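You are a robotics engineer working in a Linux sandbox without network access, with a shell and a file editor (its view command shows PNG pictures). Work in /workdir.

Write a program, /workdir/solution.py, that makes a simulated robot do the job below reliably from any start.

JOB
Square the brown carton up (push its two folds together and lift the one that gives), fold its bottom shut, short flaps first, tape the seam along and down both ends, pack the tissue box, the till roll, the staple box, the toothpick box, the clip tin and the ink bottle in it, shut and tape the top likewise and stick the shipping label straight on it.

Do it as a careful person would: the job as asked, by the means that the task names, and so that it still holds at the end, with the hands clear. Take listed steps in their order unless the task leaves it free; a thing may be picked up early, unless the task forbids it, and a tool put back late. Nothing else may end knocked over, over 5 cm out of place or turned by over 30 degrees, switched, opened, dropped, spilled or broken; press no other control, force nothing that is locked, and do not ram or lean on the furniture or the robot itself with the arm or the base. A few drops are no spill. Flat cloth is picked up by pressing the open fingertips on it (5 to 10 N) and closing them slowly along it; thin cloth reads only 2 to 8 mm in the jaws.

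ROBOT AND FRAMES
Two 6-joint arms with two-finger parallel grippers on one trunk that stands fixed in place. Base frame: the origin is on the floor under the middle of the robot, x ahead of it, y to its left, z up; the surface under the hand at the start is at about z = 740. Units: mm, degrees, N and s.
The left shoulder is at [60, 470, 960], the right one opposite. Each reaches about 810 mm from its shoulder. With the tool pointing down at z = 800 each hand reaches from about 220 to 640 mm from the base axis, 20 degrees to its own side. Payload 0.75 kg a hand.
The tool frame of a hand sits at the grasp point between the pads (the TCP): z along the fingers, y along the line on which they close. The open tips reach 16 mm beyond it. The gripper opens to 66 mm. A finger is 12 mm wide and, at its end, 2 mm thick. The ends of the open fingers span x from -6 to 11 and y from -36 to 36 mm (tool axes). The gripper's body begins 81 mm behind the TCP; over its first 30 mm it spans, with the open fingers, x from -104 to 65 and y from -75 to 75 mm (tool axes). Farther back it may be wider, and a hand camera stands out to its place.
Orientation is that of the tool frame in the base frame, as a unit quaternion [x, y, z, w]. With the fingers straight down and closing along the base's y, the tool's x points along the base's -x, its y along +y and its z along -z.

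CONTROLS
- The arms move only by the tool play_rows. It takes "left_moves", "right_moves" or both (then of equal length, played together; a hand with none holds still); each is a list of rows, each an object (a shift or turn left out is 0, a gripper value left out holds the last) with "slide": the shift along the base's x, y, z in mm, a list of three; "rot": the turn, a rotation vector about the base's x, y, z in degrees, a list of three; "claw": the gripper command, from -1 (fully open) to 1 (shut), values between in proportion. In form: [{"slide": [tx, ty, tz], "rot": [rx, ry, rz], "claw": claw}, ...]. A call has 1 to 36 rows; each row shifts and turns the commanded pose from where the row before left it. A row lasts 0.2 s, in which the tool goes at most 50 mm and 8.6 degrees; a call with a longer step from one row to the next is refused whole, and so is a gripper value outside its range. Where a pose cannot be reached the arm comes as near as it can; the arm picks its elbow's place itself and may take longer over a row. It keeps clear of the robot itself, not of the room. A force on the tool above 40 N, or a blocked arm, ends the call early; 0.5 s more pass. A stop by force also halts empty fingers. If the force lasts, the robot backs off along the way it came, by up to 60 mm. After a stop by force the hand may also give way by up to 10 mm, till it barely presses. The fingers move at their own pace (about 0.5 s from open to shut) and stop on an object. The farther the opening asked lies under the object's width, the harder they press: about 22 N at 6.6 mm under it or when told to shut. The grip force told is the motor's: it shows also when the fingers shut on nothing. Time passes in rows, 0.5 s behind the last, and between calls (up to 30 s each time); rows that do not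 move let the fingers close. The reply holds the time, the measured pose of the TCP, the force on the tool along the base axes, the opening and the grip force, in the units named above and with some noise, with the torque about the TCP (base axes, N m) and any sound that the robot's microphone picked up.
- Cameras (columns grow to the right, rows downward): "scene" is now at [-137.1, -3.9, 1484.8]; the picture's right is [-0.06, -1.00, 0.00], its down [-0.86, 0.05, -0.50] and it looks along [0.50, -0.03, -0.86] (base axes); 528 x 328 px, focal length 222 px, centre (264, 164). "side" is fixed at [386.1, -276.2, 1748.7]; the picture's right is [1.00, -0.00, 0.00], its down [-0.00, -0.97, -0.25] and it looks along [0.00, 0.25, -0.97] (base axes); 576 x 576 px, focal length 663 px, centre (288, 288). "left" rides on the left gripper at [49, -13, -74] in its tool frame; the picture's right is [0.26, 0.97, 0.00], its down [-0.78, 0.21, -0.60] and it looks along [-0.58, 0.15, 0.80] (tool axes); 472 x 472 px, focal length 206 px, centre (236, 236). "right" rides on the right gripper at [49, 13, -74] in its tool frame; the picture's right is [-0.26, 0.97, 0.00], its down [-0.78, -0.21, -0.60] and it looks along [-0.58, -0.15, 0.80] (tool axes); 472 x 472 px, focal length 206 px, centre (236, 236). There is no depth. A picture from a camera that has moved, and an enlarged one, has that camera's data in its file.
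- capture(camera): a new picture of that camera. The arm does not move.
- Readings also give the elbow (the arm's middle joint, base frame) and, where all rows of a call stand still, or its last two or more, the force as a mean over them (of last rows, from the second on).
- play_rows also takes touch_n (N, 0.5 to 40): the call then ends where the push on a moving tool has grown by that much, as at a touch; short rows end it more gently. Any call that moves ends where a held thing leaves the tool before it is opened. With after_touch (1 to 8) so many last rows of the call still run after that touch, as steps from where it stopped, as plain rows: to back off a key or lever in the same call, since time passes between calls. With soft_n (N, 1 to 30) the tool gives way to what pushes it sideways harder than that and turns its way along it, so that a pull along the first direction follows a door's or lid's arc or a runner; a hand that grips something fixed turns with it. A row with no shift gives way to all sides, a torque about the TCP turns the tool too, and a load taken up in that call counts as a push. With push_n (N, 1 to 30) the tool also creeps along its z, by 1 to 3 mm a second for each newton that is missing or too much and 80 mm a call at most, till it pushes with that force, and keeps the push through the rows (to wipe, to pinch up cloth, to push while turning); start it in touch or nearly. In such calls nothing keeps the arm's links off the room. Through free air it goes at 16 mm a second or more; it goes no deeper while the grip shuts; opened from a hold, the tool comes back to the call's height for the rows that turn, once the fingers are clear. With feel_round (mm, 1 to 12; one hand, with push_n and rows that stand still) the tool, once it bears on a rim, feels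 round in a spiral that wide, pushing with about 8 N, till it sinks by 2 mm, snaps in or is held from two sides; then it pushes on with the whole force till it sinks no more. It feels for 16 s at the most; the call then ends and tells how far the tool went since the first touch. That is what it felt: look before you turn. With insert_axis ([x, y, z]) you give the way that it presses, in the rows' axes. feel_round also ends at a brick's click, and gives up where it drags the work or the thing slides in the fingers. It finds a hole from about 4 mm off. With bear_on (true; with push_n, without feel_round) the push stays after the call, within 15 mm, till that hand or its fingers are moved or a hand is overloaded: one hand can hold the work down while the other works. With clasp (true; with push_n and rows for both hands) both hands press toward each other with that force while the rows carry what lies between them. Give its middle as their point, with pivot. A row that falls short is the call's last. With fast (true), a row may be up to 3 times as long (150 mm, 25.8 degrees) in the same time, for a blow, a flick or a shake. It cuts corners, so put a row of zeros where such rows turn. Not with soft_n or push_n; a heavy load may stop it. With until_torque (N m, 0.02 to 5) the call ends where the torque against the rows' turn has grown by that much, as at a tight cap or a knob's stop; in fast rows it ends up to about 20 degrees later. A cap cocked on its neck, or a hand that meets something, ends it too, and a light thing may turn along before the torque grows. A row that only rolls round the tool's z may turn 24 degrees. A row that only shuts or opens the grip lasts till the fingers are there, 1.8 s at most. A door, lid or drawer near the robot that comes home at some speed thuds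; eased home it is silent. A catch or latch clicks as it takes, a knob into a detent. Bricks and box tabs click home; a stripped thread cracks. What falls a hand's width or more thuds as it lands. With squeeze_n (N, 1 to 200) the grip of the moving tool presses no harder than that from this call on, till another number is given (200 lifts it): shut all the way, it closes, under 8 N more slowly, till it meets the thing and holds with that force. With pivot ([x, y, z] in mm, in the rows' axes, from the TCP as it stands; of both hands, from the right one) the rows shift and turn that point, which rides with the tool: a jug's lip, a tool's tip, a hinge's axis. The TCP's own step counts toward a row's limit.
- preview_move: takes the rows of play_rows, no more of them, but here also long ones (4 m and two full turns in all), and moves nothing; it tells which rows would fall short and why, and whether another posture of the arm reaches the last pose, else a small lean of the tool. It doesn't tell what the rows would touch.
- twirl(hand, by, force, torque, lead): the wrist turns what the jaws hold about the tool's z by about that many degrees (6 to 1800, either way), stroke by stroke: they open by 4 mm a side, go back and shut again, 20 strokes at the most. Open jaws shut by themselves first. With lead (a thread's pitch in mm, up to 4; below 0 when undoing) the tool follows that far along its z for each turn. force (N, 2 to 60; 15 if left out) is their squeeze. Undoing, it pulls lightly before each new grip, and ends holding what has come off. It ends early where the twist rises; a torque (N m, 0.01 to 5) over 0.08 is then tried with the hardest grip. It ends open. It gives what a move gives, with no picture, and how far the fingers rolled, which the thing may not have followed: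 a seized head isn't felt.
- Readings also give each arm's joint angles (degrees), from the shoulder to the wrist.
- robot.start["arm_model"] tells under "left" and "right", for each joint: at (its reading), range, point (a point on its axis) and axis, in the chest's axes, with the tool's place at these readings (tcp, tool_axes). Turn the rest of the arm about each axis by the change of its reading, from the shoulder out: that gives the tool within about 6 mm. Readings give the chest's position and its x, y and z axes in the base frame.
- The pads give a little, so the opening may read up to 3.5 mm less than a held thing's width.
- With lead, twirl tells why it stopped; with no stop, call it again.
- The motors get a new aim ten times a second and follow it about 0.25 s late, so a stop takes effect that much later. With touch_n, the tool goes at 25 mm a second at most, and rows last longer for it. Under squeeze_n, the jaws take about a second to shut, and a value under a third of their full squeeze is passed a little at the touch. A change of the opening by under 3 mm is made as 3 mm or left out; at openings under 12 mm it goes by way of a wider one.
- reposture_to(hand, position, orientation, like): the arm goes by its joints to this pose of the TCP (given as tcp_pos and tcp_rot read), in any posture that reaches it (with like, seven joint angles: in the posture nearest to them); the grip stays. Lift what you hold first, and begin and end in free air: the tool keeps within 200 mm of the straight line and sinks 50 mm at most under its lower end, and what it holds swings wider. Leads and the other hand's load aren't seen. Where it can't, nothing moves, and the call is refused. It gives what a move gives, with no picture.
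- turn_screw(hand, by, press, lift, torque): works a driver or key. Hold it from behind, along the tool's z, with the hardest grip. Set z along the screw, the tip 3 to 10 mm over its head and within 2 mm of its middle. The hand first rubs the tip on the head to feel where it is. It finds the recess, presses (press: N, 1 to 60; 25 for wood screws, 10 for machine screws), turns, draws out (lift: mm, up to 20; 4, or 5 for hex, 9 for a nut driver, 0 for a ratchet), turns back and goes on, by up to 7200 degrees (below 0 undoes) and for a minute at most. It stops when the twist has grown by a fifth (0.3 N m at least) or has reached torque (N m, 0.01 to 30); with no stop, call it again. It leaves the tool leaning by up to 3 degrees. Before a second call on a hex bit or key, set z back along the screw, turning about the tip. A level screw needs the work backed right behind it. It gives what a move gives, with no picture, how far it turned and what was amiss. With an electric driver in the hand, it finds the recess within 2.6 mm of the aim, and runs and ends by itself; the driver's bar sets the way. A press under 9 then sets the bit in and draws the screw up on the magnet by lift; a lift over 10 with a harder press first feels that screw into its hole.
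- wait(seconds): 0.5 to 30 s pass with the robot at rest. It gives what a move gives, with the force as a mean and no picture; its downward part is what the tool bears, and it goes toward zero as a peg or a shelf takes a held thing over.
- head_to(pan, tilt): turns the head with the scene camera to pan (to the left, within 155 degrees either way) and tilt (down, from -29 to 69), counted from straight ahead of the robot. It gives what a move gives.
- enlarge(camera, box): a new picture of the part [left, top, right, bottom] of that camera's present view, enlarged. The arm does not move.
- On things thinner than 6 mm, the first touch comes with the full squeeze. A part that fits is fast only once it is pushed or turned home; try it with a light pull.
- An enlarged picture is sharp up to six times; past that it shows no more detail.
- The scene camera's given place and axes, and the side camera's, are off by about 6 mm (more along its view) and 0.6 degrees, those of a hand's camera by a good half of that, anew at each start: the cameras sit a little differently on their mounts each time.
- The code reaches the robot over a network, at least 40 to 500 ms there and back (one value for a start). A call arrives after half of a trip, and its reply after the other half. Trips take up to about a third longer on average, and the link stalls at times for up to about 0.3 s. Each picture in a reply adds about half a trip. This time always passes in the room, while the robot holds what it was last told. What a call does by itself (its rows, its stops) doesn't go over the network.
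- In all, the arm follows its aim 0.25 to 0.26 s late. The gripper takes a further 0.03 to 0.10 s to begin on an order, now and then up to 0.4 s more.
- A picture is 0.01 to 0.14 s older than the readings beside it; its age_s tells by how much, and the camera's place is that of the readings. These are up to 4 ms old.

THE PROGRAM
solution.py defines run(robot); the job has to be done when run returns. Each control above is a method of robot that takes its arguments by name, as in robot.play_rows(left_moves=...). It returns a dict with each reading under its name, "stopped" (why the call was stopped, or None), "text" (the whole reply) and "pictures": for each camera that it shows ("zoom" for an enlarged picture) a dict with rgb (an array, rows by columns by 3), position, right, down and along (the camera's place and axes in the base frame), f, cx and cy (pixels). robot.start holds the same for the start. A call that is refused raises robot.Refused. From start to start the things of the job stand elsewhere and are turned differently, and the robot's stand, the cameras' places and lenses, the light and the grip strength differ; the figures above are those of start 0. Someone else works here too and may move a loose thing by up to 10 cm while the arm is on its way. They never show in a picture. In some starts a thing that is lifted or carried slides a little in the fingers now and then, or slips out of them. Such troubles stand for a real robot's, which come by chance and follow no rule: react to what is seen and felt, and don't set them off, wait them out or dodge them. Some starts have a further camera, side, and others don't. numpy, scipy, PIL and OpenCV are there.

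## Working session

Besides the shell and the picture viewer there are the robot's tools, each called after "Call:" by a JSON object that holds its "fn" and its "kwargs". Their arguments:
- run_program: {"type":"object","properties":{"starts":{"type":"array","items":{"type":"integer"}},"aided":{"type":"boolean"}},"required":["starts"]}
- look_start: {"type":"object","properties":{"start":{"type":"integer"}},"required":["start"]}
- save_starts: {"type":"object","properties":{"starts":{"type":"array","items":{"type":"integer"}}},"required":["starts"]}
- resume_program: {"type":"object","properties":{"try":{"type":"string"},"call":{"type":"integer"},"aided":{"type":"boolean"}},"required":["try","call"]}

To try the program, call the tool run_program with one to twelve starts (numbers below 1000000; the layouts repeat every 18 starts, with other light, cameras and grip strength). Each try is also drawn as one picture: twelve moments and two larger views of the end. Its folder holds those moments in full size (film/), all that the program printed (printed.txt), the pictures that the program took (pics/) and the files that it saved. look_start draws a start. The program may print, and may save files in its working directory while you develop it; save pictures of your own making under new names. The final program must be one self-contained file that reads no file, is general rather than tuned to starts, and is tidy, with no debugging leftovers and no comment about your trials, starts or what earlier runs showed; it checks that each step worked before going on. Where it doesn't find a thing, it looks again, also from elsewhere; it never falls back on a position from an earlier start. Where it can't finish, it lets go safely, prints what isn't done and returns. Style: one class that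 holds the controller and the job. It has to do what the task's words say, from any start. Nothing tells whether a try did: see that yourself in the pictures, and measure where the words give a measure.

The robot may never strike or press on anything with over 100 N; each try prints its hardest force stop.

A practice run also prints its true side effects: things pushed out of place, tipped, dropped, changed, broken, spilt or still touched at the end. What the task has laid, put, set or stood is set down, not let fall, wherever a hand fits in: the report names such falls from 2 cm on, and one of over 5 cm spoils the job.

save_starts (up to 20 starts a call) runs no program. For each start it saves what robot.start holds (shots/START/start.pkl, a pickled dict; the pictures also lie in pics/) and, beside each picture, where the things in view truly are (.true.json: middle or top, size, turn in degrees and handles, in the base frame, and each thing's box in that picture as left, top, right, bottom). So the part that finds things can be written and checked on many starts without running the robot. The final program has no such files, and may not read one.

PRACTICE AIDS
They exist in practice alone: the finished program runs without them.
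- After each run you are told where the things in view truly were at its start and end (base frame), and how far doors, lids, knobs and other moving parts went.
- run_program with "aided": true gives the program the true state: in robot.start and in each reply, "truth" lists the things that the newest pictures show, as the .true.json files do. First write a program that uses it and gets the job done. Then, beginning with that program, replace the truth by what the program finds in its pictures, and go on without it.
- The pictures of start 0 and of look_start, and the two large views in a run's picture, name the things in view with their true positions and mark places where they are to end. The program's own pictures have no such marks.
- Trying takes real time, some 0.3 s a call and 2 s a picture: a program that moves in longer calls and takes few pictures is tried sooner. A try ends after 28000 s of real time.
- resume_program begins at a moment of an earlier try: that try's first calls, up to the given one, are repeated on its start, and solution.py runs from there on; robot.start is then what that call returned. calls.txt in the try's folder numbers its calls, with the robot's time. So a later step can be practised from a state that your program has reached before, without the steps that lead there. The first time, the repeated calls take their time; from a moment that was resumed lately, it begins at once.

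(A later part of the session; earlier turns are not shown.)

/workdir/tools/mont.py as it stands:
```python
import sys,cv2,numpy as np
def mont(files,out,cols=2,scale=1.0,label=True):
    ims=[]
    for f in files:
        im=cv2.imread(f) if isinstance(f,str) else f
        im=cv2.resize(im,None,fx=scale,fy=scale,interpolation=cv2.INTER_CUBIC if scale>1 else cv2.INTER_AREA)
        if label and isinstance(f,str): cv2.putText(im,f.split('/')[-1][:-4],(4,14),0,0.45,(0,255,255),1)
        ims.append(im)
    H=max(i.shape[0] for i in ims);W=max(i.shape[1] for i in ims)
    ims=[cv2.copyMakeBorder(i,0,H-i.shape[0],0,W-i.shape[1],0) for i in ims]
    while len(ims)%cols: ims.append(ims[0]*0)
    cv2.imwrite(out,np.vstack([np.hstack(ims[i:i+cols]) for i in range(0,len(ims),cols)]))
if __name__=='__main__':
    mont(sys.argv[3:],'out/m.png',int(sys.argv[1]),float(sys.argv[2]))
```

View /workdir/out/ends.png

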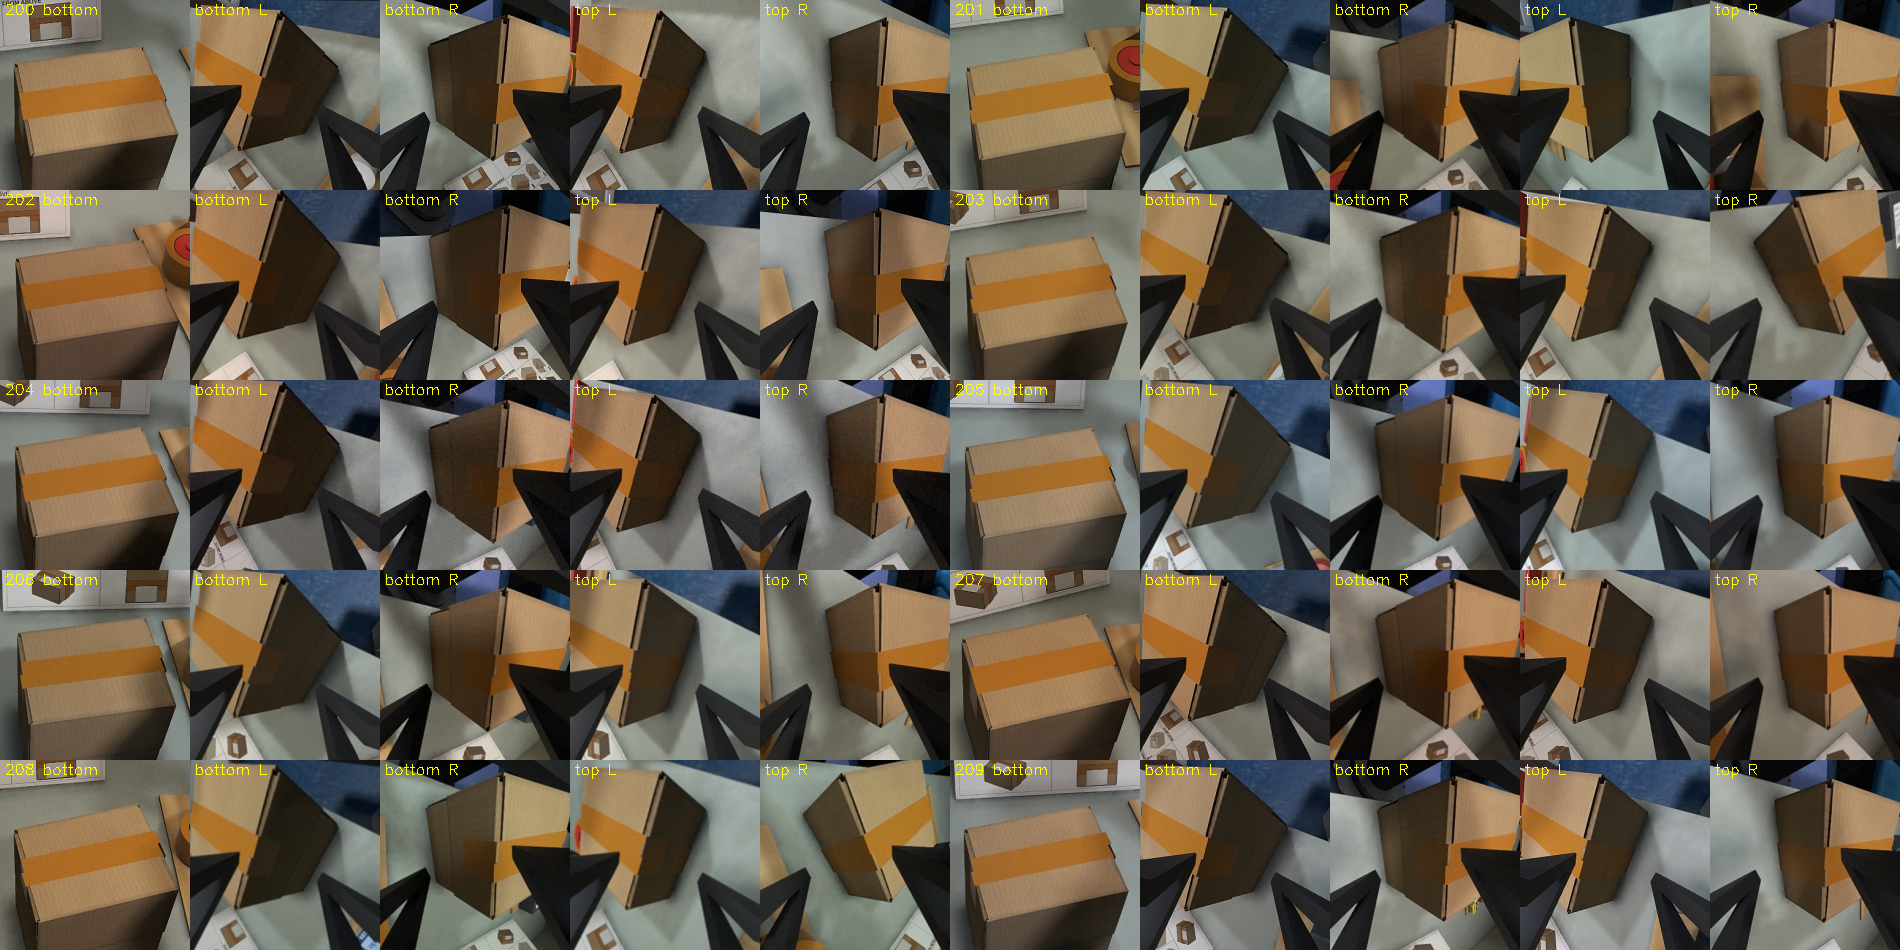

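Call:
{"fn": "run_program", "kwargs": {"starts": [210,211,212,213,214,215,216,217,224,227]}}

```text
start 210: the program ran to its end; ended at 1610 s after 876 calls; force stops 0; side effects: none; picture: runs/140_start210/film.png
truly, at the start (base frame, mm): brown carton middle [505.0, -128.0, 742.0], turned -83.0 degrees; tissue box middle [419.0, 191.0, 768.0], turned 7.0 degrees; brown carton inside top [461.0, -133.0, 823.0], turned -83.0 degrees; till roll middle [437.0, 36.0, 776.0], turned -83.0 degrees; staple box middle [322.0, 180.0, 761.0], turned 7.0 degrees; toothpick box middle [340.0, 25.0, 763.0], turned 7.0 degrees; clip tin middle [331.0, 103.0, 762.0], turned -83.0 degrees; ink bottle middle [428.0, 114.0, 779.0], turned -83.0 degrees; shipping label middle [542.0, 127.0, 823.0], turned -83.0 degrees; goods board middle [462.0, 118.0, 744.0], turned -83.0 degrees; label feeder middle [567.0, 130.0, 785.0], turned -83.0 degrees; brown carton left bottom flap middle [416.0, -113.0, 748.0], turned to 0.0 degrees (shut 90.0, open 0.0); brown carton front bottom flap middle [415.0, -139.0, 742.0], turned to 0.0 degrees (shut 90.0, open 0.0); brown carton left wall middle [502.0, -103.0, 748.0], turned to 2.0 degrees (shut 90.0, open 0.0); brown carton back bottom flap middle [433.0, -298.0, 751.0], turned to 0.0 degrees (shut 90.0, open 0.0); brown carton back wall middle [524.0, -287.0, 751.0], turned to 178.0 degrees (shut 90.0, open 0.0)
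truly, at the end (base frame, mm): brown carton middle [437.0, -203.0, 792.0], turned -90.0 degrees; tissue box middle [384.0, -262.0, 767.0], turned -43.0 degrees; brown carton inside top [355.0, -204.0, 748.0], turned -90.0 degrees; till roll middle [393.0, -147.0, 776.0], turned -99.0 degrees; staple box middle [328.0, -156.0, 760.0], turned 133.0 degrees; toothpick box middle [327.0, -156.0, 788.0], turned 133.0 degrees; clip tin middle [384.0, -261.0, 801.0], turned 173.0 degrees; ink bottle middle [300.0, -211.0, 775.0], turned 4.0 degrees; shipping label middle [312.0, -182.0, 845.0], turned 180.0 degrees; red tape gun middle [484.0, -508.0, 777.0], turned -3.0 degrees; brown carton right top flap middle [354.0, -272.0, 839.0], turned to 89.9 degrees (shut 90.0, open 0.0); brown carton right wall middle [356.0, -313.0, 792.0], turned to 88.1 degrees (shut 90.0, open 0.0); tape gun board middle [497.0, -514.0, 744.0], turned -91.0 degrees; brown carton back top flap middle [314.0, -209.0, 843.0], turned to 90.2 degrees (shut 90.0, open 0.0); brown carton front top flap middle [396.0, -203.0, 843.0], turned to 90.2 degrees (shut 90.0, open 0.0); brown carton back wall middle [273.0, -209.0, 792.0], turned to 91.9 degrees (shut 90.0, open 0.0)
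truly, parts that move: brown carton left bottom flap turns from 90 (shut) to 0 (open) degrees: 0 at the start, 0 to 100.7 on the way, 89.7 at the end; brown carton front bottom flap turns from 90 (shut) to 0 (open) degrees: 0 at the start, -1.5 to 90.3 on the way, 90 at the end; brown carton left wall turns from 90 (shut) to 0 (open) degrees: 2 at the start, 2 to 135 on the way, 88.1 at the end; brown carton back bottom flap turns from 90 (shut) to 0 (open) degrees: 0 at the start, -6.9 to 90.3 on the way, 90 at the end; brown carton back wall turns from 90 (shut) to 0 (open) degrees: 178 at the start, 45 to 178 on the way, 91.9 at the end; brown carton right bottom flap turns from 90 (shut) to 0 (open) degrees: -0 at the start, -0 to 102 on the way, 89.7 at the end; brown carton left top flap turns from 90 (shut) to 0 (open) degrees: 0 at the start, -3.8 to 94.5 on the way, 89.9 at the end; brown carton front top flap turns from 90 (shut) to 0 (open) degrees: 0 at the start, -5.4 to 90.3 on the way, 90.2 at the end
The carton is packed, taped and labelled.

start 211: the program ran to its end; ended at 1515 s after 1006 calls; force stops 0; side effects: none; picture: runs/140_start211/film.png
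truly, at the start (base frame, mm): tissue box middle [664.0, 107.0, 768.0], turned -115.0 degrees; brown carton inside top [466.0, -198.0, 823.0], turned -99.0 degrees; till roll middle [522.0, 172.0, 776.0], turned 155.0 degrees; staple box middle [704.0, 195.0, 761.0], turned -115.0 degrees; toothpick box middle [563.0, 260.0, 763.0], turned -115.0 degrees; clip tin middle [634.0, 228.0, 762.0], turned 155.0 degrees; ink bottle middle [593.0, 139.0, 779.0], turned 155.0 degrees; shipping label middle [545.0, 35.0, 823.0], turned 155.0 degrees; brown carton left bottom flap middle [427.0, -167.0, 748.0], turned to 0.0 degrees (shut 90.0, open 0.0); brown carton front bottom flap middle [420.0, -191.0, 742.0], turned to 0.0 degrees (shut 90.0, open 0.0); brown carton left wall middle [514.0, -180.0, 748.0], turned to 2.0 degrees (shut 90.0, open 0.0); brown carton back bottom flap middle [396.0, -349.0, 751.0], turned to 0.0 degrees (shut 90.0, open 0.0); brown carton back wall middle [486.0, -363.0, 751.0], turned to 178.0 degrees (shut 90.0, open 0.0); label feeder middle [534.0, 11.0, 785.0], turned 155.0 degrees; brown carton left top flap middle [600.0, -194.0, 748.0], turned to 0.0 degrees (shut 90.0, open 0.0); brown carton front top flap middle [600.0, -219.0, 742.0], turned to 0.0 degrees (shut 90.0, open 0.0)
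truly, at the end (base frame, mm): brown carton middle [481.0, -206.0, 792.0], turned -87.0 degrees; tissue box middle [430.0, -264.0, 767.0], turned 140.0 degrees; brown carton inside top [400.0, -211.0, 748.0], turned -87.0 degrees; till roll middle [435.0, -152.0, 776.0], turned 163.0 degrees; staple box middle [370.0, -166.0, 760.0], turned -44.0 degrees; toothpick box middle [371.0, -166.0, 788.0], turned 136.0 degrees; clip tin middle [428.0, -261.0, 801.0], turned -92.0 degrees; ink bottle middle [352.0, -220.0, 775.0], turned -86.0 degrees; shipping label middle [360.0, -180.0, 845.0], turned -176.0 degrees; red tape gun middle [453.0, -595.0, 777.0], turned 14.0 degrees; brown carton right top flap middle [402.0, -280.0, 839.0], turned to 90.0 degrees (shut 90.0, open 0.0); tape gun board middle [471.0, -596.0, 744.0], turned -76.0 degrees; brown carton right wall middle [406.0, -320.0, 792.0], turned to 88.0 degrees (shut 90.0, open 0.0); brown carton back top flap middle [359.0, -219.0, 843.0], turned to 90.3 degrees (shut 90.0, open 0.0); brown carton front top flap middle [441.0, -208.0, 843.0], turned to 90.2 degrees (shut 90.0, open 0.0); brown carton back wall middle [318.0, -221.0, 792.0], turned to 92.0 degrees (shut 90.0, open 0.0)
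truly, parts that move: brown carton left bottom flap turns from 90 (shut) to 0 (open) degrees: 0 at the start, 0 to 96 on the way, 89.7 at the end; brown carton front bottom flap turns from 90 (shut) to 0 (open) degrees: 0 at the start, -1.5 to 90.3 on the way, 90 at the end; brown carton left wall turns from 90 (shut) to 0 (open) degrees: 2 at the start, 2 to 135 on the way, 88 at the end; brown carton back bottom flap turns from 90 (shut) to 0 (open) degrees: 0 at the start, -7.8 to 90.3 on the way, 90 at the end; brown carton back wall turns from 90 (shut) to 0 (open) degrees: 178 at the start, 45 to 178 on the way, 92 at the end; brown carton left top flap turns from 90 (shut) to 0 (open) degrees: 0 at the start, -1.4 to 98.7 on the way, 90 at the end; brown carton front top flap turns from 90 (shut) to 0 (open) degrees: 0 at the start, -6 to 90.3 on the way, 90.2 at the end; brown carton back top flap turns from 90 (shut) to 0 (open) degrees: 0 at the start, 0 to 90.3 on the way, 90.3 at the end
The carton is packed, taped and labelled.

start 212: the program ran to its end; ended at 1339 s after 866 calls; force stops 0; side effects: none; picture: runs/140_start212/film.png
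truly, at the start (base frame, mm): brown carton middle [451.0, -82.0, 742.0], turned -97.0 degrees; tissue box middle [400.0, 284.0, 768.0], turned 33.0 degrees; brown carton inside top [406.0, -76.0, 823.0], turned -97.0 degrees; till roll middle [484.0, 153.0, 776.0], turned -57.0 degrees; staple box middle [319.0, 232.0, 761.0], turned 33.0 degrees; toothpick box middle [402.0, 101.0, 763.0], turned 33.0 degrees; clip tin middle [360.0, 166.0, 762.0], turned -57.0 degrees; ink bottle middle [442.0, 219.0, 779.0], turned -57.0 degrees; shipping label middle [539.0, 280.0, 823.0], turned -57.0 degrees; goods board middle [472.0, 237.0, 744.0], turned -57.0 degrees; brown carton left bottom flap middle [367.0, -46.0, 748.0], turned to 0.0 degrees (shut 90.0, open 0.0); brown carton front bottom flap middle [360.0, -70.0, 742.0], turned to 0.0 degrees (shut 90.0, open 0.0); label feeder middle [561.0, 294.0, 785.0], turned -57.0 degrees; brown carton back bottom flap middle [339.0, -229.0, 751.0], turned to 0.0 degrees (shut 90.0, open 0.0); brown carton left wall middle [454.0, -57.0, 748.0], turned to 2.0 degrees (shut 90.0, open 0.0); brown carton back wall middle [430.0, -241.0, 751.0], turned to 178.0 degrees (shut 90.0, open 0.0)
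truly, at the end (base frame, mm): brown carton middle [452.0, -197.0, 792.0], turned -87.0 degrees; tissue box middle [403.0, -257.0, 767.0], turned 139.0 degrees; till roll middle [404.0, -141.0, 776.0], turned 147.0 degrees; staple box middle [344.0, -157.0, 760.0], turned 136.0 degrees; toothpick box middle [340.0, -155.0, 788.0], turned 136.0 degrees; clip tin middle [403.0, -253.0, 801.0], turned 44.0 degrees; ink bottle middle [320.0, -212.0, 775.0], turned -108.0 degrees; shipping label middle [330.0, -194.0, 845.0], turned -176.0 degrees; red tape gun middle [414.0, -464.0, 777.0], turned -18.0 degrees; tape gun board middle [428.0, -472.0, 744.0], turned -108.0 degrees; brown carton right top flap middle [373.0, -270.0, 839.0], turned to 90.0 degrees (shut 90.0, open 0.0); brown carton right wall middle [376.0, -310.0, 792.0], turned to 88.1 degrees (shut 90.0, open 0.0); brown carton back top flap middle [330.0, -208.0, 843.0], turned to 90.3 degrees (shut 90.0, open 0.0); brown carton front top flap middle [412.0, -199.0, 843.0], turned to 90.2 degrees (shut 90.0, open 0.0); brown carton back wall middle [289.0, -210.0, 792.0], turned to 91.9 degrees (shut 90.0, open 0.0); label feeder middle [561.0, 294.0, 785.0], turned -57.0 degrees
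truly, parts that move: brown carton left bottom flap turns from 90 (shut) to 0 (open) degrees: 0 at the start, -0.5 to 97.3 on the way, 89.7 at the end; brown carton front bottom flap turns from 90 (shut) to 0 (open) degrees: 0 at the start, -1.5 to 90.3 on the way, 90 at the end; brown carton back bottom flap turns from 90 (shut) to 0 (open) degrees: 0 at the start, -7.6 to 90.3 on the way, 90 at the end; brown carton left wall turns from 90 (shut) to 0 (open) degrees: 2 at the start, 2 to 135 on the way, 88.1 at the end; brown carton back wall turns from 90 (shut) to 0 (open) degrees: 178 at the start, 45 to 178 on the way, 91.9 at the end; brown carton right bottom flap turns from 90 (shut) to 0 (open) degrees: -0 at the start, -0 to 102.8 on the way, 89.8 at the end; brown carton left top flap turns from 90 (shut) to 0 (open) degrees: 0 at the start, -2.2 to 98.3 on the way, 90 at the end; brown carton front top flap turns from 90 (shut) to 0 (open) degrees: 0 at the start, -7.9 to 90.3 on the way, 90.2 at the end
The carton is packed, taped and labelled.

start 213: the program ran to its end; ended at 1584 s after 864 calls; force stops 0; side effects: none; picture: runs/140_start213/film.png
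truly, at the start (base frame, mm): brown carton middle [454.0, -93.0, 742.0], turned -97.0 degrees; tissue box middle [477.0, 318.0, 768.0], turned -26.0 degrees; brown carton inside top [410.0, -88.0, 823.0], turned -97.0 degrees; till roll middle [408.0, 179.0, 776.0], turned -116.0 degrees; staple box middle [390.0, 361.0, 761.0], turned -26.0 degrees; toothpick box middle [321.0, 222.0, 763.0], turned -26.0 degrees; clip tin middle [355.0, 292.0, 762.0], turned -116.0 degrees; ink bottle middle [442.0, 248.0, 779.0], turned -116.0 degrees; shipping label middle [545.0, 197.0, 823.0], turned -116.0 degrees; goods board middle [473.0, 233.0, 744.0], turned -116.0 degrees; label feeder middle [568.0, 186.0, 785.0], turned -116.0 degrees; brown carton left bottom flap middle [370.0, -58.0, 748.0], turned to 0.0 degrees (shut 90.0, open 0.0); brown carton front bottom flap middle [363.0, -82.0, 742.0], turned to 0.0 degrees (shut 90.0, open 0.0); brown carton back bottom flap middle [344.0, -241.0, 751.0], turned to 0.0 degrees (shut 90.0, open 0.0); brown carton left wall middle [457.0, -69.0, 748.0], turned to 2.0 degrees (shut 90.0, open 0.0); brown carton back wall middle [434.0, -252.0, 751.0], turned to 178.0 degrees (shut 90.0, open 0.0)
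truly, at the end (base frame, mm): brown carton middle [453.0, -203.0, 792.0], turned -89.0 degrees; tissue box middle [401.0, -257.0, 767.0], turned 137.0 degrees; brown carton inside top [372.0, -205.0, 748.0], turned -89.0 degrees; till roll middle [408.0, -147.0, 776.0], turned 88.0 degrees; staple box middle [343.0, -158.0, 760.0], turned -46.0 degrees; toothpick box middle [345.0, -160.0, 788.0], turned -46.0 degrees; clip tin middle [400.0, -256.0, 801.0], turned 2.0 degrees; ink bottle middle [317.0, -213.0, 775.0], turned -129.0 degrees; shipping label middle [330.0, -183.0, 845.0], turned -179.0 degrees; red tape gun middle [436.0, -440.0, 777.0], turned -2.0 degrees; brown carton right top flap middle [372.0, -274.0, 839.0], turned to 90.0 degrees (shut 90.0, open 0.0); brown carton right wall middle [374.0, -314.0, 792.0], turned to 88.0 degrees (shut 90.0, open 0.0); tape gun board middle [454.0, -443.0, 744.0], turned -92.0 degrees; brown carton back top flap middle [331.0, -211.0, 843.0], turned to 90.3 degrees (shut 90.0, open 0.0); brown carton front top flap middle [413.0, -204.0, 843.0], turned to 90.2 degrees (shut 90.0, open 0.0); brown carton back wall middle [290.0, -212.0, 792.0], turned to 92.0 degrees (shut 90.0, open 0.0)
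truly, parts that move: brown carton left bottom flap turns from 90 (shut) to 0 (open) degrees: 0 at the start, -0.3 to 100 on the way, 89.7 at the end; brown carton front bottom flap turns from 90 (shut) to 0 (open) degrees: 0 at the start, -1.5 to 90.3 on the way, 90 at the end; brown carton back bottom flap turns from 90 (shut) to 0 (open) degrees: 0 at the start, -8.1 to 90.3 on the way, 90 at the end; brown carton left wall turns from 90 (shut) to 0 (open) degrees: 2 at the start, 2 to 135 on the way, 88 at the end; brown carton back wall turns from 90 (shut) to 0 (open) degrees: 178 at the start, 45 to 178 on the way, 92 at the end; brown carton right bottom flap turns from 90 (shut) to 0 (open) degrees: -0 at the start, -0 to 105.9 on the way, 89.8 at the end; brown carton left top flap turns from 90 (shut) to 0 (open) degrees: 0 at the start, -0.6 to 101.6 on the way, 90 at the end; brown carton front top flap turns from 90 (shut) to 0 (open) degrees: 0 at the start, -7 to 90.3 on the way, 90.2 at the end
The carton is packed, taped and labelled.

start 214: the program ran to its end; ended at 1569 s after 919 calls; force stops 0; side effects: none; picture: runs/140_start214/film.png
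truly, at the start (base frame, mm): tissue box middle [549.0, 165.0, 768.0], turned -105.0 degrees; brown carton inside top [495.0, -169.0, 823.0], turned -109.0 degrees; till roll middle [398.0, 206.0, 776.0], turned 165.0 degrees; staple box middle [574.0, 259.0, 761.0], turned -105.0 degrees; toothpick box middle [423.0, 300.0, 763.0], turned -105.0 degrees; clip tin middle [499.0, 279.0, 762.0], turned 165.0 degrees; ink bottle middle [473.0, 186.0, 779.0], turned 165.0 degrees; shipping label middle [443.0, 75.0, 823.0], turned 165.0 degrees; brown carton left bottom flap middle [463.0, -132.0, 748.0], turned to 0.0 degrees (shut 90.0, open 0.0); brown carton front bottom flap middle [451.0, -154.0, 742.0], turned to 0.0 degrees (shut 90.0, open 0.0); label feeder middle [437.0, 50.0, 785.0], turned 165.0 degrees; brown carton back bottom flap middle [400.0, -306.0, 751.0], turned to 0.0 degrees (shut 90.0, open 0.0); goods board middle [464.0, 152.0, 744.0], turned 165.0 degrees; brown carton left wall middle [545.0, -159.0, 748.0], turned to 2.0 degrees (shut 90.0, open 0.0); brown carton back wall middle [487.0, -335.0, 751.0], turned to 178.0 degrees (shut 90.0, open 0.0); brown carton left top flap middle [628.0, -187.0, 748.0], turned to 0.0 degrees (shut 90.0, open 0.0)
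truly, at the end (base frame, mm): brown carton middle [485.0, -207.0, 792.0], turned -87.0 degrees; tissue box middle [434.0, -259.0, 767.0], turned -40.0 degrees; brown carton inside top [403.0, -211.0, 748.0], turned -87.0 degrees; till roll middle [438.0, -149.0, 776.0], turned 132.0 degrees; staple box middle [377.0, -167.0, 760.0], turned 136.0 degrees; toothpick box middle [373.0, -164.0, 788.0], turned 136.0 degrees; clip tin middle [431.0, -261.0, 801.0], turned 166.0 degrees; ink bottle middle [359.0, -220.0, 775.0], turned -104.0 degrees; shipping label middle [364.0, -187.0, 845.0], turned -178.0 degrees; brown carton right top flap middle [407.0, -278.0, 839.0], turned to 90.0 degrees (shut 90.0, open 0.0); red tape gun middle [513.0, -567.0, 777.0], turned 12.0 degrees; brown carton right wall middle [409.0, -319.0, 792.0], turned to 89.4 degrees (shut 90.0, open 0.0); tape gun board middle [530.0, -568.0, 744.0], turned -79.0 degrees; brown carton back top flap middle [362.0, -215.0, 843.0], turned to 90.3 degrees (shut 90.0, open 0.0); brown carton front top flap middle [444.0, -209.0, 843.0], turned to 90.2 degrees (shut 90.0, open 0.0); brown carton back wall middle [322.0, -217.0, 792.0], turned to 90.6 degrees (shut 90.0, open 0.0)
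truly, parts that move: brown carton left bottom flap turns from 90 (shut) to 0 (open) degrees: 0 at the start, 0 to 90 on the way, 89.7 at the end; brown carton front bottom flap turns from 90 (shut) to 0 (open) degrees: 0 at the start, -1.8 to 90.3 on the way, 90 at the end; brown carton back bottom flap turns from 90 (shut) to 0 (open) degrees: 0 at the start, -8 to 90.3 on the way, 90 at the end; brown carton left wall turns from 90 (shut) to 0 (open) degrees: 2 at the start, 2 to 135 on the way, 89.4 at the end; brown carton back wall turns from 90 (shut) to 0 (open) degrees: 178 at the start, 45 to 178 on the way, 90.6 at the end; brown carton left top flap turns from 90 (shut) to 0 (open) degrees: 0 at the start, -2.1 to 99.7 on the way, 90 at the end; brown carton back top flap turns from 90 (shut) to 0 (open) degrees: 0 at the start, -1.4 to 90.3 on the way, 90.3 at the end; brown carton right bottom flap turns from 90 (shut) to 0 (open) degrees: -0 at the start, -0.1 to 107 on the way, 89.8 at the end
The carton is packed, taped and labelled.

start 215: the program ran to its end; ended at 1561 s after 902 calls; force stops 0; side effects: none; picture: runs/140_start215/film.png
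truly, at the start (base frame, mm): brown carton middle [492.0, -115.0, 742.0], turned -88.0 degrees; tissue box middle [423.0, 228.0, 768.0], turned 3.0 degrees; brown carton inside top [447.0, -116.0, 823.0], turned -88.0 degrees; till roll middle [431.0, 73.0, 776.0], turned -87.0 degrees; staple box middle [326.0, 223.0, 761.0], turned 3.0 degrees; toothpick box middle [334.0, 68.0, 763.0], turned 3.0 degrees; clip tin middle [330.0, 146.0, 762.0], turned -87.0 degrees; ink bottle middle [427.0, 150.0, 779.0], turned -87.0 degrees; shipping label middle [541.0, 156.0, 823.0], turned -87.0 degrees; brown carton back bottom flap middle [406.0, -277.0, 751.0], turned to 0.0 degrees (shut 90.0, open 0.0); brown carton front bottom flap middle [401.0, -118.0, 742.0], turned to 0.0 degrees (shut 90.0, open 0.0); brown carton left bottom flap middle [404.0, -92.0, 748.0], turned to 0.0 degrees (shut 90.0, open 0.0); brown carton back wall middle [498.0, -274.0, 751.0], turned to 178.0 degrees (shut 90.0, open 0.0); brown carton left wall middle [491.0, -89.0, 748.0], turned to 2.0 degrees (shut 90.0, open 0.0); brown carton back top flap middle [589.0, -271.0, 751.0], turned to 0.0 degrees (shut 90.0, open 0.0); brown carton left top flap middle [579.0, -86.0, 748.0], turned to 0.0 degrees (shut 90.0, open 0.0)
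truly, at the end (base frame, mm): brown carton middle [452.0, -202.0, 792.0], turned -90.0 degrees; tissue box middle [400.0, -257.0, 767.0], turned -43.0 degrees; brown carton inside top [370.0, -203.0, 748.0], turned -90.0 degrees; till roll middle [409.0, -143.0, 776.0], turned -128.0 degrees; staple box middle [345.0, -157.0, 760.0], turned 132.0 degrees; ink bottle middle [324.0, -207.0, 775.0], turned -41.0 degrees; shipping label middle [330.0, -180.0, 845.0], turned 180.0 degrees; red tape gun middle [496.0, -485.0, 777.0], turned -6.0 degrees; brown carton right top flap middle [369.0, -272.0, 839.0], turned to 89.9 degrees (shut 90.0, open 0.0); brown carton right wall middle [371.0, -312.0, 792.0], turned to 88.0 degrees (shut 90.0, open 0.0); tape gun board middle [511.0, -492.0, 744.0], turned -97.0 degrees; brown carton back top flap middle [329.0, -208.0, 843.0], turned to 90.2 degrees (shut 90.0, open 0.0); brown carton front top flap middle [411.0, -203.0, 843.0], turned to 90.2 degrees (shut 90.0, open 0.0); brown carton back wall middle [289.0, -208.0, 792.0], turned to 92.0 degrees (shut 90.0, open 0.0)
truly, parts that move: brown carton back bottom flap turns from 90 (shut) to 0 (open) degrees: 0 at the start, -7.1 to 90.3 on the way, 90 at the end; brown carton front bottom flap turns from 90 (shut) to 0 (open) degrees: 0 at the start, -1.5 to 90.3 on the way, 90 at the end; brown carton left bottom flap turns from 90 (shut) to 0 (open) degrees: 0 at the start, 0 to 100.1 on the way, 89.7 at the end; brown carton back wall turns from 90 (shut) to 0 (open) degrees: 178 at the start, 45 to 178 on the way, 92 at the end; brown carton left wall turns from 90 (shut) to 0 (open) degrees: 2 at the start, 2 to 135 on the way, 88 at the end; brown carton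 back top flap turns from 90 (shut) to 0 (open) degrees: 0 at the start, 0 to 90.3 on the way, 90.2 at the end; brown carton left top flap turns from 90 (shut) to 0 (open) degrees: 0 at the start, -2 to 102.4 on the way, 89.9 at the end; brown carton right bottom flap turns from 90 (shut) to 0 (open) degrees: -0 at the start, -0 to 101.1 on the way, 89.7 at the end
The carton is packed, taped and labelled.

start 216: the program ran to its end; ended at 122 s after 71 calls; force stops 0; side effects: none; picture: runs/140_start216/film.png
truly, at the start (base frame, mm): brown carton middle [420.0, -77.0, 742.0], turned -102.0 degrees; tissue box middle [375.0, 215.0, 768.0], turned 78.0 degrees; brown carton inside top [376.0, -68.0, 823.0], turned -102.0 degrees; till roll middle [528.0, 184.0, 776.0], turned -12.0 degrees; staple box middle [355.0, 120.0, 761.0], turned 78.0 degrees; toothpick box middle [508.0, 88.0, 763.0], turned 78.0 degrees; clip tin middle [432.0, 104.0, 762.0], turned -12.0 degrees; ink bottle middle [451.0, 199.0, 779.0], turned -12.0 degrees; shipping label middle [474.0, 312.0, 823.0], turned -12.0 degrees; brown carton left bottom flap middle [340.0, -34.0, 748.0], turned to 0.0 degrees (shut 90.0, open 0.0); brown carton front bottom flap middle [331.0, -58.0, 742.0], turned to 0.0 degrees (shut 90.0, open 0.0); brown carton back bottom flap middle [297.0, -214.0, 751.0], turned to 0.0 degrees (shut 90.0, open 0.0); brown carton left wall middle [425.0, -52.0, 748.0], turned to 2.0 degrees (shut 90.0, open 0.0); brown carton back wall middle [386.0, -233.0, 751.0], turned to 178.0 degrees (shut 90.0, open 0.0); goods board middle [458.0, 233.0, 744.0], turned -12.0 degrees; label feeder middle [479.0, 337.0, 785.0], turned -12.0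 degrees
truly, at the end (base frame, mm): brown carton middle [420.0, -77.0, 742.0], turned -102.0 degrees; tissue box middle [375.0, 215.0, 768.0], turned 78.0 degrees; brown carton inside top [376.0, -68.0, 823.0], turned -102.0 degrees; till roll middle [528.0, 184.0, 776.0], turned -12.0 degrees; staple box middle [355.0, 120.0, 761.0], turned 78.0 degrees; toothpick box middle [508.0, 88.0, 763.0], turned 78.0 degrees; clip tin middle [432.0, 104.0, 762.0], turned -12.0 degrees; ink bottle middle [451.0, 199.0, 779.0], turned -12.0 degrees; shipping label middle [474.0, 312.0, 823.0], turned -12.0 degrees; red tape gun middle [381.0, -464.0, 777.0], turned 5.0 degrees; tape gun board middle [383.0, -467.0, 744.0], turned -85.0 degrees; label feeder middle [479.0, 337.0, 785.0], turned -12.0 degrees; brown carton right wall middle [381.0, -258.0, 745.0], turned to 2.0 degrees (shut 90.0, open 0.0); brown carton right top flap middle [467.0, -276.0, 745.0], turned to -0.0 degrees (shut 90.0, open 0.0); brown carton right bottom flap middle [296.0, -239.0, 745.0], turned to -0.0 degrees (shut 90.0, open 0.0); brown carton back wall middle [386.0, -233.0, 751.0], turned to 178.0 degrees (shut 90.0, open 0.0)
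truly, parts that move: brown carton left bottom flap turns from 90 (shut) to 0 (open) degrees: 0 at the start, 0 to 0 on the way, 0 at the end; brown carton front bottom flap turns from 90 (shut) to 0 (open) degrees: 0 at the start, 0 to 0 on the way, 0 at the end; brown carton back bottom flap turns from 90 (shut) to 0 (open) degrees: 0 at the start, 0 to 0 on the way, 0 at the end; brown carton left wall turns from 90 (shut) to 0 (open) degrees: 2 at the start, 2 to 2 on the way, 2 at the end; brown carton back wall turns from 90 (shut) to 0 (open) degrees: 178 at the start, 178 to 178 on the way, 178 at the end; brown carton back top flap turns from 90 (shut) to 0 (open) degrees: 0 at the start, 0 to 0 on the way, 0 at the end; brown carton right bottom flap turns from 90 (shut) to 0 (open) degrees: -0 at the start, -0 to -0 on the way, -0 at the end; brown carton left top flap turns from 90 (shut) to 0 (open) degrees: 0 at the start, 0 to 0 on the way, 0 at the end
Stopped: the till roll is not to be seen. Not done: find the things, square the carton up, fold the bottom shut, tape the bottom, turn the carton over, pack the goods, fold the top shut, tape the top, stick the label on.

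start 217: the program ran to its end; ended at 1546 s after 845 calls; force stops 0; side effects: none; picture: runs/140_start217/film.png
truly, at the start (base frame, mm): tissue box middle [415.0, 258.0, 768.0], turned 2.0 degrees; brown carton inside top [443.0, -63.0, 823.0], turned -111.0 degrees; till roll middle [421.0, 102.0, 776.0], turned -88.0 degrees; staple box middle [318.0, 254.0, 761.0], turned 2.0 degrees; toothpick box middle [325.0, 98.0, 763.0], turned 2.0 degrees; clip tin middle [321.0, 176.0, 762.0], turned -88.0 degrees; ink bottle middle [418.0, 180.0, 779.0], turned -88.0 degrees; shipping label middle [533.0, 184.0, 823.0], turned -88.0 degrees; brown carton back bottom flap middle [341.0, -194.0, 751.0], turned to 0.0 degrees (shut 90.0, open 0.0); goods board middle [453.0, 181.0, 744.0], turned -88.0 degrees; brown carton front bottom flap middle [400.0, -46.0, 742.0], turned to 0.0 degrees (shut 90.0, open 0.0); brown carton left bottom flap middle [413.0, -24.0, 748.0], turned to 0.0 degrees (shut 90.0, open 0.0); label feeder middle [559.0, 185.0, 785.0], turned -88.0 degrees; brown carton back wall middle [426.0, -228.0, 751.0], turned to 178.0 degrees (shut 90.0, open 0.0); brown carton left wall middle [494.0, -56.0, 748.0], turned to 2.0 degrees (shut 90.0, open 0.0); brown carton back top flap middle [511.0, -261.0, 751.0], turned to 0.0 degrees (shut 90.0, open 0.0)
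truly, at the end (base frame, mm): brown carton middle [446.0, -198.0, 792.0], turned -88.0 degrees; tissue box middle [391.0, -252.0, 767.0], turned 138.0 degrees; brown carton inside top [364.0, -200.0, 748.0], turned -88.0 degrees; till roll middle [401.0, -141.0, 776.0], turned -104.0 degrees; staple box middle [340.0, -156.0, 760.0], turned -45.0 degrees; toothpick box middle [339.0, -154.0, 788.0], turned 135.0 degrees; clip tin middle [390.0, -251.0, 801.0], turned 11.0 degrees; ink bottle middle [318.0, -208.0, 775.0], turned -120.0 degrees; shipping label middle [324.0, -172.0, 845.0], turned -179.0 degrees; red tape gun middle [500.0, -478.0, 777.0], turned 3.0 degrees; brown carton right top flap middle [366.0, -268.0, 839.0], turned to 90.0 degrees (shut 90.0, open 0.0); brown carton right wall middle [367.0, -308.0, 792.0], turned to 89.0 degrees (shut 90.0, open 0.0); tape gun board middle [514.0, -484.0, 744.0], turned -88.0 degrees; brown carton back top flap middle [323.0, -204.0, 843.0], turned to 90.3 degrees (shut 90.0, open 0.0); brown carton front top flap middle [405.0, -199.0, 843.0], turned to 90.2 degrees (shut 90.0, open 0.0); brown carton back wall middle [282.0, -205.0, 792.0], turned to 91.0 degrees (shut 90.0, open 0.0)
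truly, parts that move: brown carton back bottom flap turns from 90 (shut) to 0 (open) degrees: 0 at the start, -7.4 to 90.3 on the way, 90 at the end; brown carton front bottom flap turns from 90 (shut) to 0 (open) degrees: 0 at the start, -1.5 to 90.3 on the way, 90 at the end; brown carton left bottom flap turns from 90 (shut) to 0 (open) degrees: 0 at the start, -0.2 to 96.4 on the way, 89.7 at the end; brown carton back wall turns from 90 (shut) to 0 (open) degrees: 178 at the start, 45 to 178 on the way, 91 at the end; brown carton left wall turns from 90 (shut) to 0 (open) degrees: 2 at the start, 2 to 135 on the way, 89 at the end; brown carton back top flap turns from 90 (shut) to 0 (open) degrees: 0 at the start, -0.9 to 90.3 on the way, 90.3 at the end; brown carton right bottom flap turns from 90 (shut) to 0 (open) degrees: -0 at the start, -0.2 to 102.8 on the way, 89.7 at the end; brown carton left top flap turns from 90 (shut) to 0 (open) degrees: 0 at the start, -2.3 to 96.4 on the way, 90 at the end
The carton is packed, taped and labelled.

start 224: the program ran to its end; ended at 1704 s after 900 calls; force stops 0; side effects: none; picture: runs/140_start224/film.png
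truly, at the start (base frame, mm): brown carton middle [491.0, -125.0, 742.0], turned -94.0 degrees; tissue box middle [524.0, 239.0, 768.0], turned -23.0 degrees; brown carton inside top [447.0, -123.0, 823.0], turned -94.0 degrees; till roll middle [465.0, 95.0, 776.0], turned -113.0 degrees; staple box middle [435.0, 276.0, 761.0], turned -23.0 degrees; toothpick box middle [375.0, 132.0, 763.0], turned -23.0 degrees; clip tin middle [405.0, 204.0, 762.0], turned -113.0 degrees; ink bottle middle [495.0, 167.0, 779.0], turned -113.0 degrees; shipping label middle [601.0, 123.0, 823.0], turned -113.0 degrees; brown carton left bottom flap middle [406.0, -95.0, 748.0], turned to 0.0 degrees (shut 90.0, open 0.0); brown carton front bottom flap middle [400.0, -120.0, 742.0], turned to 0.0 degrees (shut 90.0, open 0.0); brown carton back bottom flap middle [390.0, -279.0, 751.0], turned to 0.0 degrees (shut 90.0, open 0.0); brown carton left wall middle [493.0, -100.0, 748.0], turned to 2.0 degrees (shut 90.0, open 0.0); brown carton back wall middle [481.0, -285.0, 751.0], turned to 178.0 degrees (shut 90.0, open 0.0); goods board middle [527.0, 154.0, 744.0], turned -113.0 degrees; brown carton left top flap middle [580.0, -106.0, 748.0], turned to 0.0 degrees (shut 90.0, open 0.0)
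truly, at the end (base frame, mm): brown carton middle [450.0, -200.0, 792.0], turned -88.0 degrees; tissue box middle [397.0, -259.0, 767.0], turned -40.0 degrees; brown carton inside top [368.0, -203.0, 748.0], turned -88.0 degrees; till roll middle [404.0, -143.0, 776.0], turned 92.0 degrees; staple box middle [341.0, -157.0, 760.0], turned 136.0 degrees; toothpick box middle [339.0, -159.0, 788.0], turned 136.0 degrees; clip tin middle [401.0, -259.0, 801.0], turned -12.0 degrees; ink bottle middle [319.0, -214.0, 775.0], turned -142.0 degrees; shipping label middle [330.0, -195.0, 845.0], turned -177.0 degrees; red tape gun middle [404.0, -492.0, 777.0], turned -7.0 degrees; tape gun board middle [421.0, -496.0, 744.0], turned -97.0 degrees; brown carton right top flap middle [371.0, -270.0, 839.0], turned to 90.0 degrees (shut 90.0, open 0.0); brown carton right wall middle [372.0, -311.0, 792.0], turned to 89.7 degrees (shut 90.0, open 0.0); brown carton back top flap middle [327.0, -206.0, 843.0], turned to 90.2 degrees (shut 90.0, open 0.0); brown carton front top flap middle [409.0, -202.0, 843.0], turned to 90.2 degrees (shut 90.0, open 0.0); brown carton back wall middle [286.0, -208.0, 792.0], turned to 90.3 degrees (shut 90.0, open 0.0)
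truly, parts that move: brown carton left bottom flap turns from 90 (shut) to 0 (open) degrees: 0 at the start, 0 to 96.8 on the way, 89.7 at the end; brown carton front bottom flap turns from 90 (shut) to 0 (open) degrees: 0 at the start, -1.5 to 90.3 on the way, 90 at the end; brown carton back bottom flap turns from 90 (shut) to 0 (open) degrees: 0 at the start, -7.5 to 90.3 on the way, 90 at the end; brown carton left wall turns from 90 (shut) to 0 (open) degrees: 2 at the start, 2 to 135 on the way, 89.7 at the end; brown carton back wall turns from 90 (shut) to 0 (open) degrees: 178 at the start, 45 to 178 on the way, 90.3 at the end; brown carton left top flap turns from 90 (shut) to 0 (open) degrees: 0 at the start, -1.9 to 101 on the way, 89.9 at the end; brown carton right bottom flap turns from 90 (shut) to 0 (open) degrees: -0 at the start, -0 to 104.6 on the way, 89.8 at the end; brown carton front top flap turns from 90 (shut) to 0 (open) degrees: 0 at the start, -6.2 to 90.3 on the way, 90.2 at the end
The carton is packed, taped and labelled.

start 227: the program ran to its end; ended at 1026 s after 659 calls; force stops 0; side effects: none; picture: runs/140_start227/film.png
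truly, at the start (base frame, mm): tissue box middle [579.0, 96.0, 768.0], turned -159.0 degrees; brown carton inside top [471.0, -133.0, 823.0], turned -98.0 degrees; till roll middle [523.0, 242.0, 776.0], turned 111.0 degrees; staple box middle [670.0, 131.0, 761.0], turned -159.0 degrees; toothpick box middle [614.0, 276.0, 763.0], turned -159.0 degrees; clip tin middle [642.0, 204.0, 762.0], turned 111.0 degrees; ink bottle middle [551.0, 169.0, 779.0], turned 111.0 degrees; shipping label middle [444.0, 128.0, 823.0], turned 111.0 degrees; brown carton front bottom flap middle [425.0, -127.0, 742.0], turned to 0.0 degrees (shut 90.0, open 0.0); brown carton left bottom flap middle [432.0, -103.0, 748.0], turned to 0.0 degrees (shut 90.0, open 0.0); brown carton back bottom flap middle [403.0, -286.0, 751.0], turned to 0.0 degrees (shut 90.0, open 0.0); brown carton left wall middle [519.0, -115.0, 748.0], turned to 2.0 degrees (shut 90.0, open 0.0); brown carton back wall middle [494.0, -298.0, 751.0], turned to 178.0 degrees (shut 90.0, open 0.0); brown carton left top flap middle [605.0, -126.0, 748.0], turned to 0.0 degrees (shut 90.0, open 0.0); brown carton front top flap middle [606.0, -152.0, 742.0], turned to 0.0 degrees (shut 90.0, open 0.0); brown carton back top flap middle [584.0, -310.0, 751.0], turned to 0.0 degrees (shut 90.0, open 0.0)
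truly, at the end (base frame, mm): brown carton middle [496.0, -325.0, 792.0], turned -95.0 degrees; tissue box middle [435.0, -373.0, 767.0], turned 131.0 degrees; brown carton inside top [414.0, -318.0, 748.0], turned -95.0 degrees; till roll middle [523.0, 242.0, 776.0], turned 111.0 degrees; staple box middle [391.0, -267.0, 760.0], turned 127.0 degrees; toothpick box middle [393.0, -265.0, 788.0], turned 128.0 degrees; clip tin middle [435.0, -371.0, 801.0], turned -166.0 degrees; ink bottle middle [551.0, 169.0, 779.0], turned 111.0 degrees; shipping label middle [444.0, 128.0, 823.0], turned 111.0 degrees; brown carton right top flap middle [405.0, -425.0, 880.0], turned to -0.1 degrees (shut 90.0, open 0.0); brown carton back top flap middle [333.0, -311.0, 884.0], turned to 1.0 degrees (shut 90.0, open 0.0); brown carton right wall middle [404.0, -425.0, 792.0], turned to 89.7 degrees (shut 90.0, open 0.0); red tape gun middle [442.0, -548.0, 777.0], turned 1.0 degrees; brown carton front top flap middle [496.0, -325.0, 884.0], turned to 0.3 degrees (shut 90.0, open 0.0); tape gun board middle [458.0, -551.0, 744.0], turned -90.0 degrees; brown carton back wall middle [333.0, -311.0, 792.0], turned to 90.3 degrees (shut 90.0, open 0.0)
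truly, parts that move: brown carton front bottom flap turns from 90 (shut) to 0 (open) degrees: 0 at the start, -0.7 to 90.3 on the way, 90.2 at the end; brown carton left bottom flap turns from 90 (shut) to 0 (open) degrees: 0 at the start, -0.6 to 99 on the way, 89.9 at the end; brown carton back bottom flap turns from 90 (shut) to 0 (open) degrees: 0 at the start, -7.2 to 90.3 on the way, 90.1 at the end; brown carton left wall turns from 90 (shut) to 0 (open) degrees: 2 at the start, 2 to 135 on the way, 89.7 at the end; brown carton back wall turns from 90 (shut) to 0 (open) degrees: 178 at the start, 45 to 178 on the way, 90.3 at the end; brown carton left top flap turns from 90 (shut) to 0 (open) degrees: 0 at the start, -0.5 to 0 on the way, -0.4 at the end; brown carton front top flap turns from 90 (shut) to 0 (open) degrees: 0 at the start, -7 to 1 on the way, 0.3 at the end; brown carton back top flap turns from 90 (shut) to 0 (open) degrees: 0 at the start, 0 to 2 on the way, 1 at the end
Stopped: no hand reaches the till roll. Not done: pack the goods, fold the top shut, tape the top, stick the label on.
```

```bash
cd /workdir; ls runs/140_start216/pics/*.png | xargs -n1 basename | sort -n | tail -16 | tr '\n' ' '; echo; ls runs/140_start227/pics/*.png | xargs -n1 basename | sort -n | tail -40 | tr '\n' ' '; python3 tools/mont.py 3 0.9 $(ls runs/140_start216/pics/*.png | sort | tail -6) $(ls runs/140_start227/pics/*.png | sort | tail -3); cat tools/L.py
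```

```text
069_zoom.png 070_zoom.png 072_zoom.png 073_zoom.png 074_zoom.png 075_zoom.png 076_zoom.png 077_zoom.png 078_zoom.png 079_zoom.png 080_zoom.png 081_zoom.png 082_zoom.png 083_zoom.png 084_zoom.png 086_zoom.png 
593_zoom.png 594_zoom.png 595_zoom.png 596_zoom.png 597_zoom.png 601_left.png 618_zoom.png 619_zoom.png 620_zoom.png 621_zoom.png 622_zoom.png 623_zoom.png 627_right.png 640_zoom.png 641_zoom.png 642_zoom.png 643_zoom.png 644_zoom.png 647_left.png 668_zoom.png 669_zoom.png 670_zoom.png 671_zoom.png 672_zoom.png 676_right.png 693_zoom.png 694_zoom.png 695_zoom.png 696_zoom.png 700_right.png 702_zoom.png 703_zoom.png 704_zoom.png 705_zoom.png 708_right.png 710_zoom.png 711_zoom.png 712_zoom.png 713_zoom.png 714_zoom.png import glob,pickle,json,sys,os,time
sys.path.insert(0,'/workdir/tools')
from mont import mont
_src=''.join(open(f).read() for f in sorted(glob.glob('/workdir/src/[0-9]*.py')))
open('/workdir/out/lib.py','w').write(_src)
exec(compile(_src,'/workdir/out/lib.py','exec'))
np.set_printoptions(precision=1,suppress=True,linewidth=200)
A=vec
def bgr(v): return np.ascontiguousarray(np.clip(v.rgb if hasattr(v,'rgb') else v,0,255).astype(np.uint8)[:,:,::-1])
def dots(im,uv,col=(0,255,0),r=1):
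    for q in np.reshape(uv,(-1,2)):
        if abs(q).max()<5000: cv2.circle(im,(int(round(q[0]*8)),int(round(q[1]*8))),int(r*8),col,-1,cv2.LINE_AA,3)
    return im
def V(t): return View(t[0].astype(np.float32),*t[1:])
def load(f): return pickle.load(open(f,'rb'))
def draw(im,view,solids,col=(0,255,0),clutter=((),()),step=5,k=1):
    m,n,o=seen_edges(view,solids,step,clutter); return dots(im,(project(view,placed(solids,m))+.5)*k-.5,col,.7)
def big(v,k): return cv2.resize(bgr(v),None,fx=k,fy=k,interpolation=cv2.INTER_CUBIC)
def tag(im,t): cv2.putText(im,str(t),(3,15),0,.5,(0,255,255)); return im
import zlib
class Off(Packer):
    def __init__(s,f):
        d=load(f); s.d=d; s.__dict__.update(pickle.loads(zlib.decompress(d['state']))); s.view=V(d['view']); s.args=d['args']
        if 'box' in s.__dict__: s.box=Box(*s.box)
        s.fits=[]; s.forms={k:Good(*v) for k,v in s.__dict__.get('forms',GOODS).items()}
    def zoom(s,*a): return s.view
    def see(s,*a): return s.view
    def views(s,*a): yield s.view
    def locate(s,name,view,shape,*a,**k):
        r=super().locate(name,view,shape,*a,**k); s.fits.append((r[0],r[1],shape)); return r
    def pic(s,k=1):
        q,x,shape=max(s.fits,key=lambda f:f[0]); return tag(draw(big(s.view,k),s.view,shape(x),k=k),f'{q:.2f}')
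def grid(ims,cols=3):
    h,w=max(i.shape[0] for i in ims),max(i.shape[1] for i in ims); o=np.zeros((h*-(-len(ims)//cols),w*cols,3),np.uint8)
    for k,i in enumerate(ims): o[k//cols*h:k//cols*h+i.shape[0],k%cols*w:k%cols*w+i.shape[1]]=i
    cv2.imwrite('/workdir/out/m.png',o)
```

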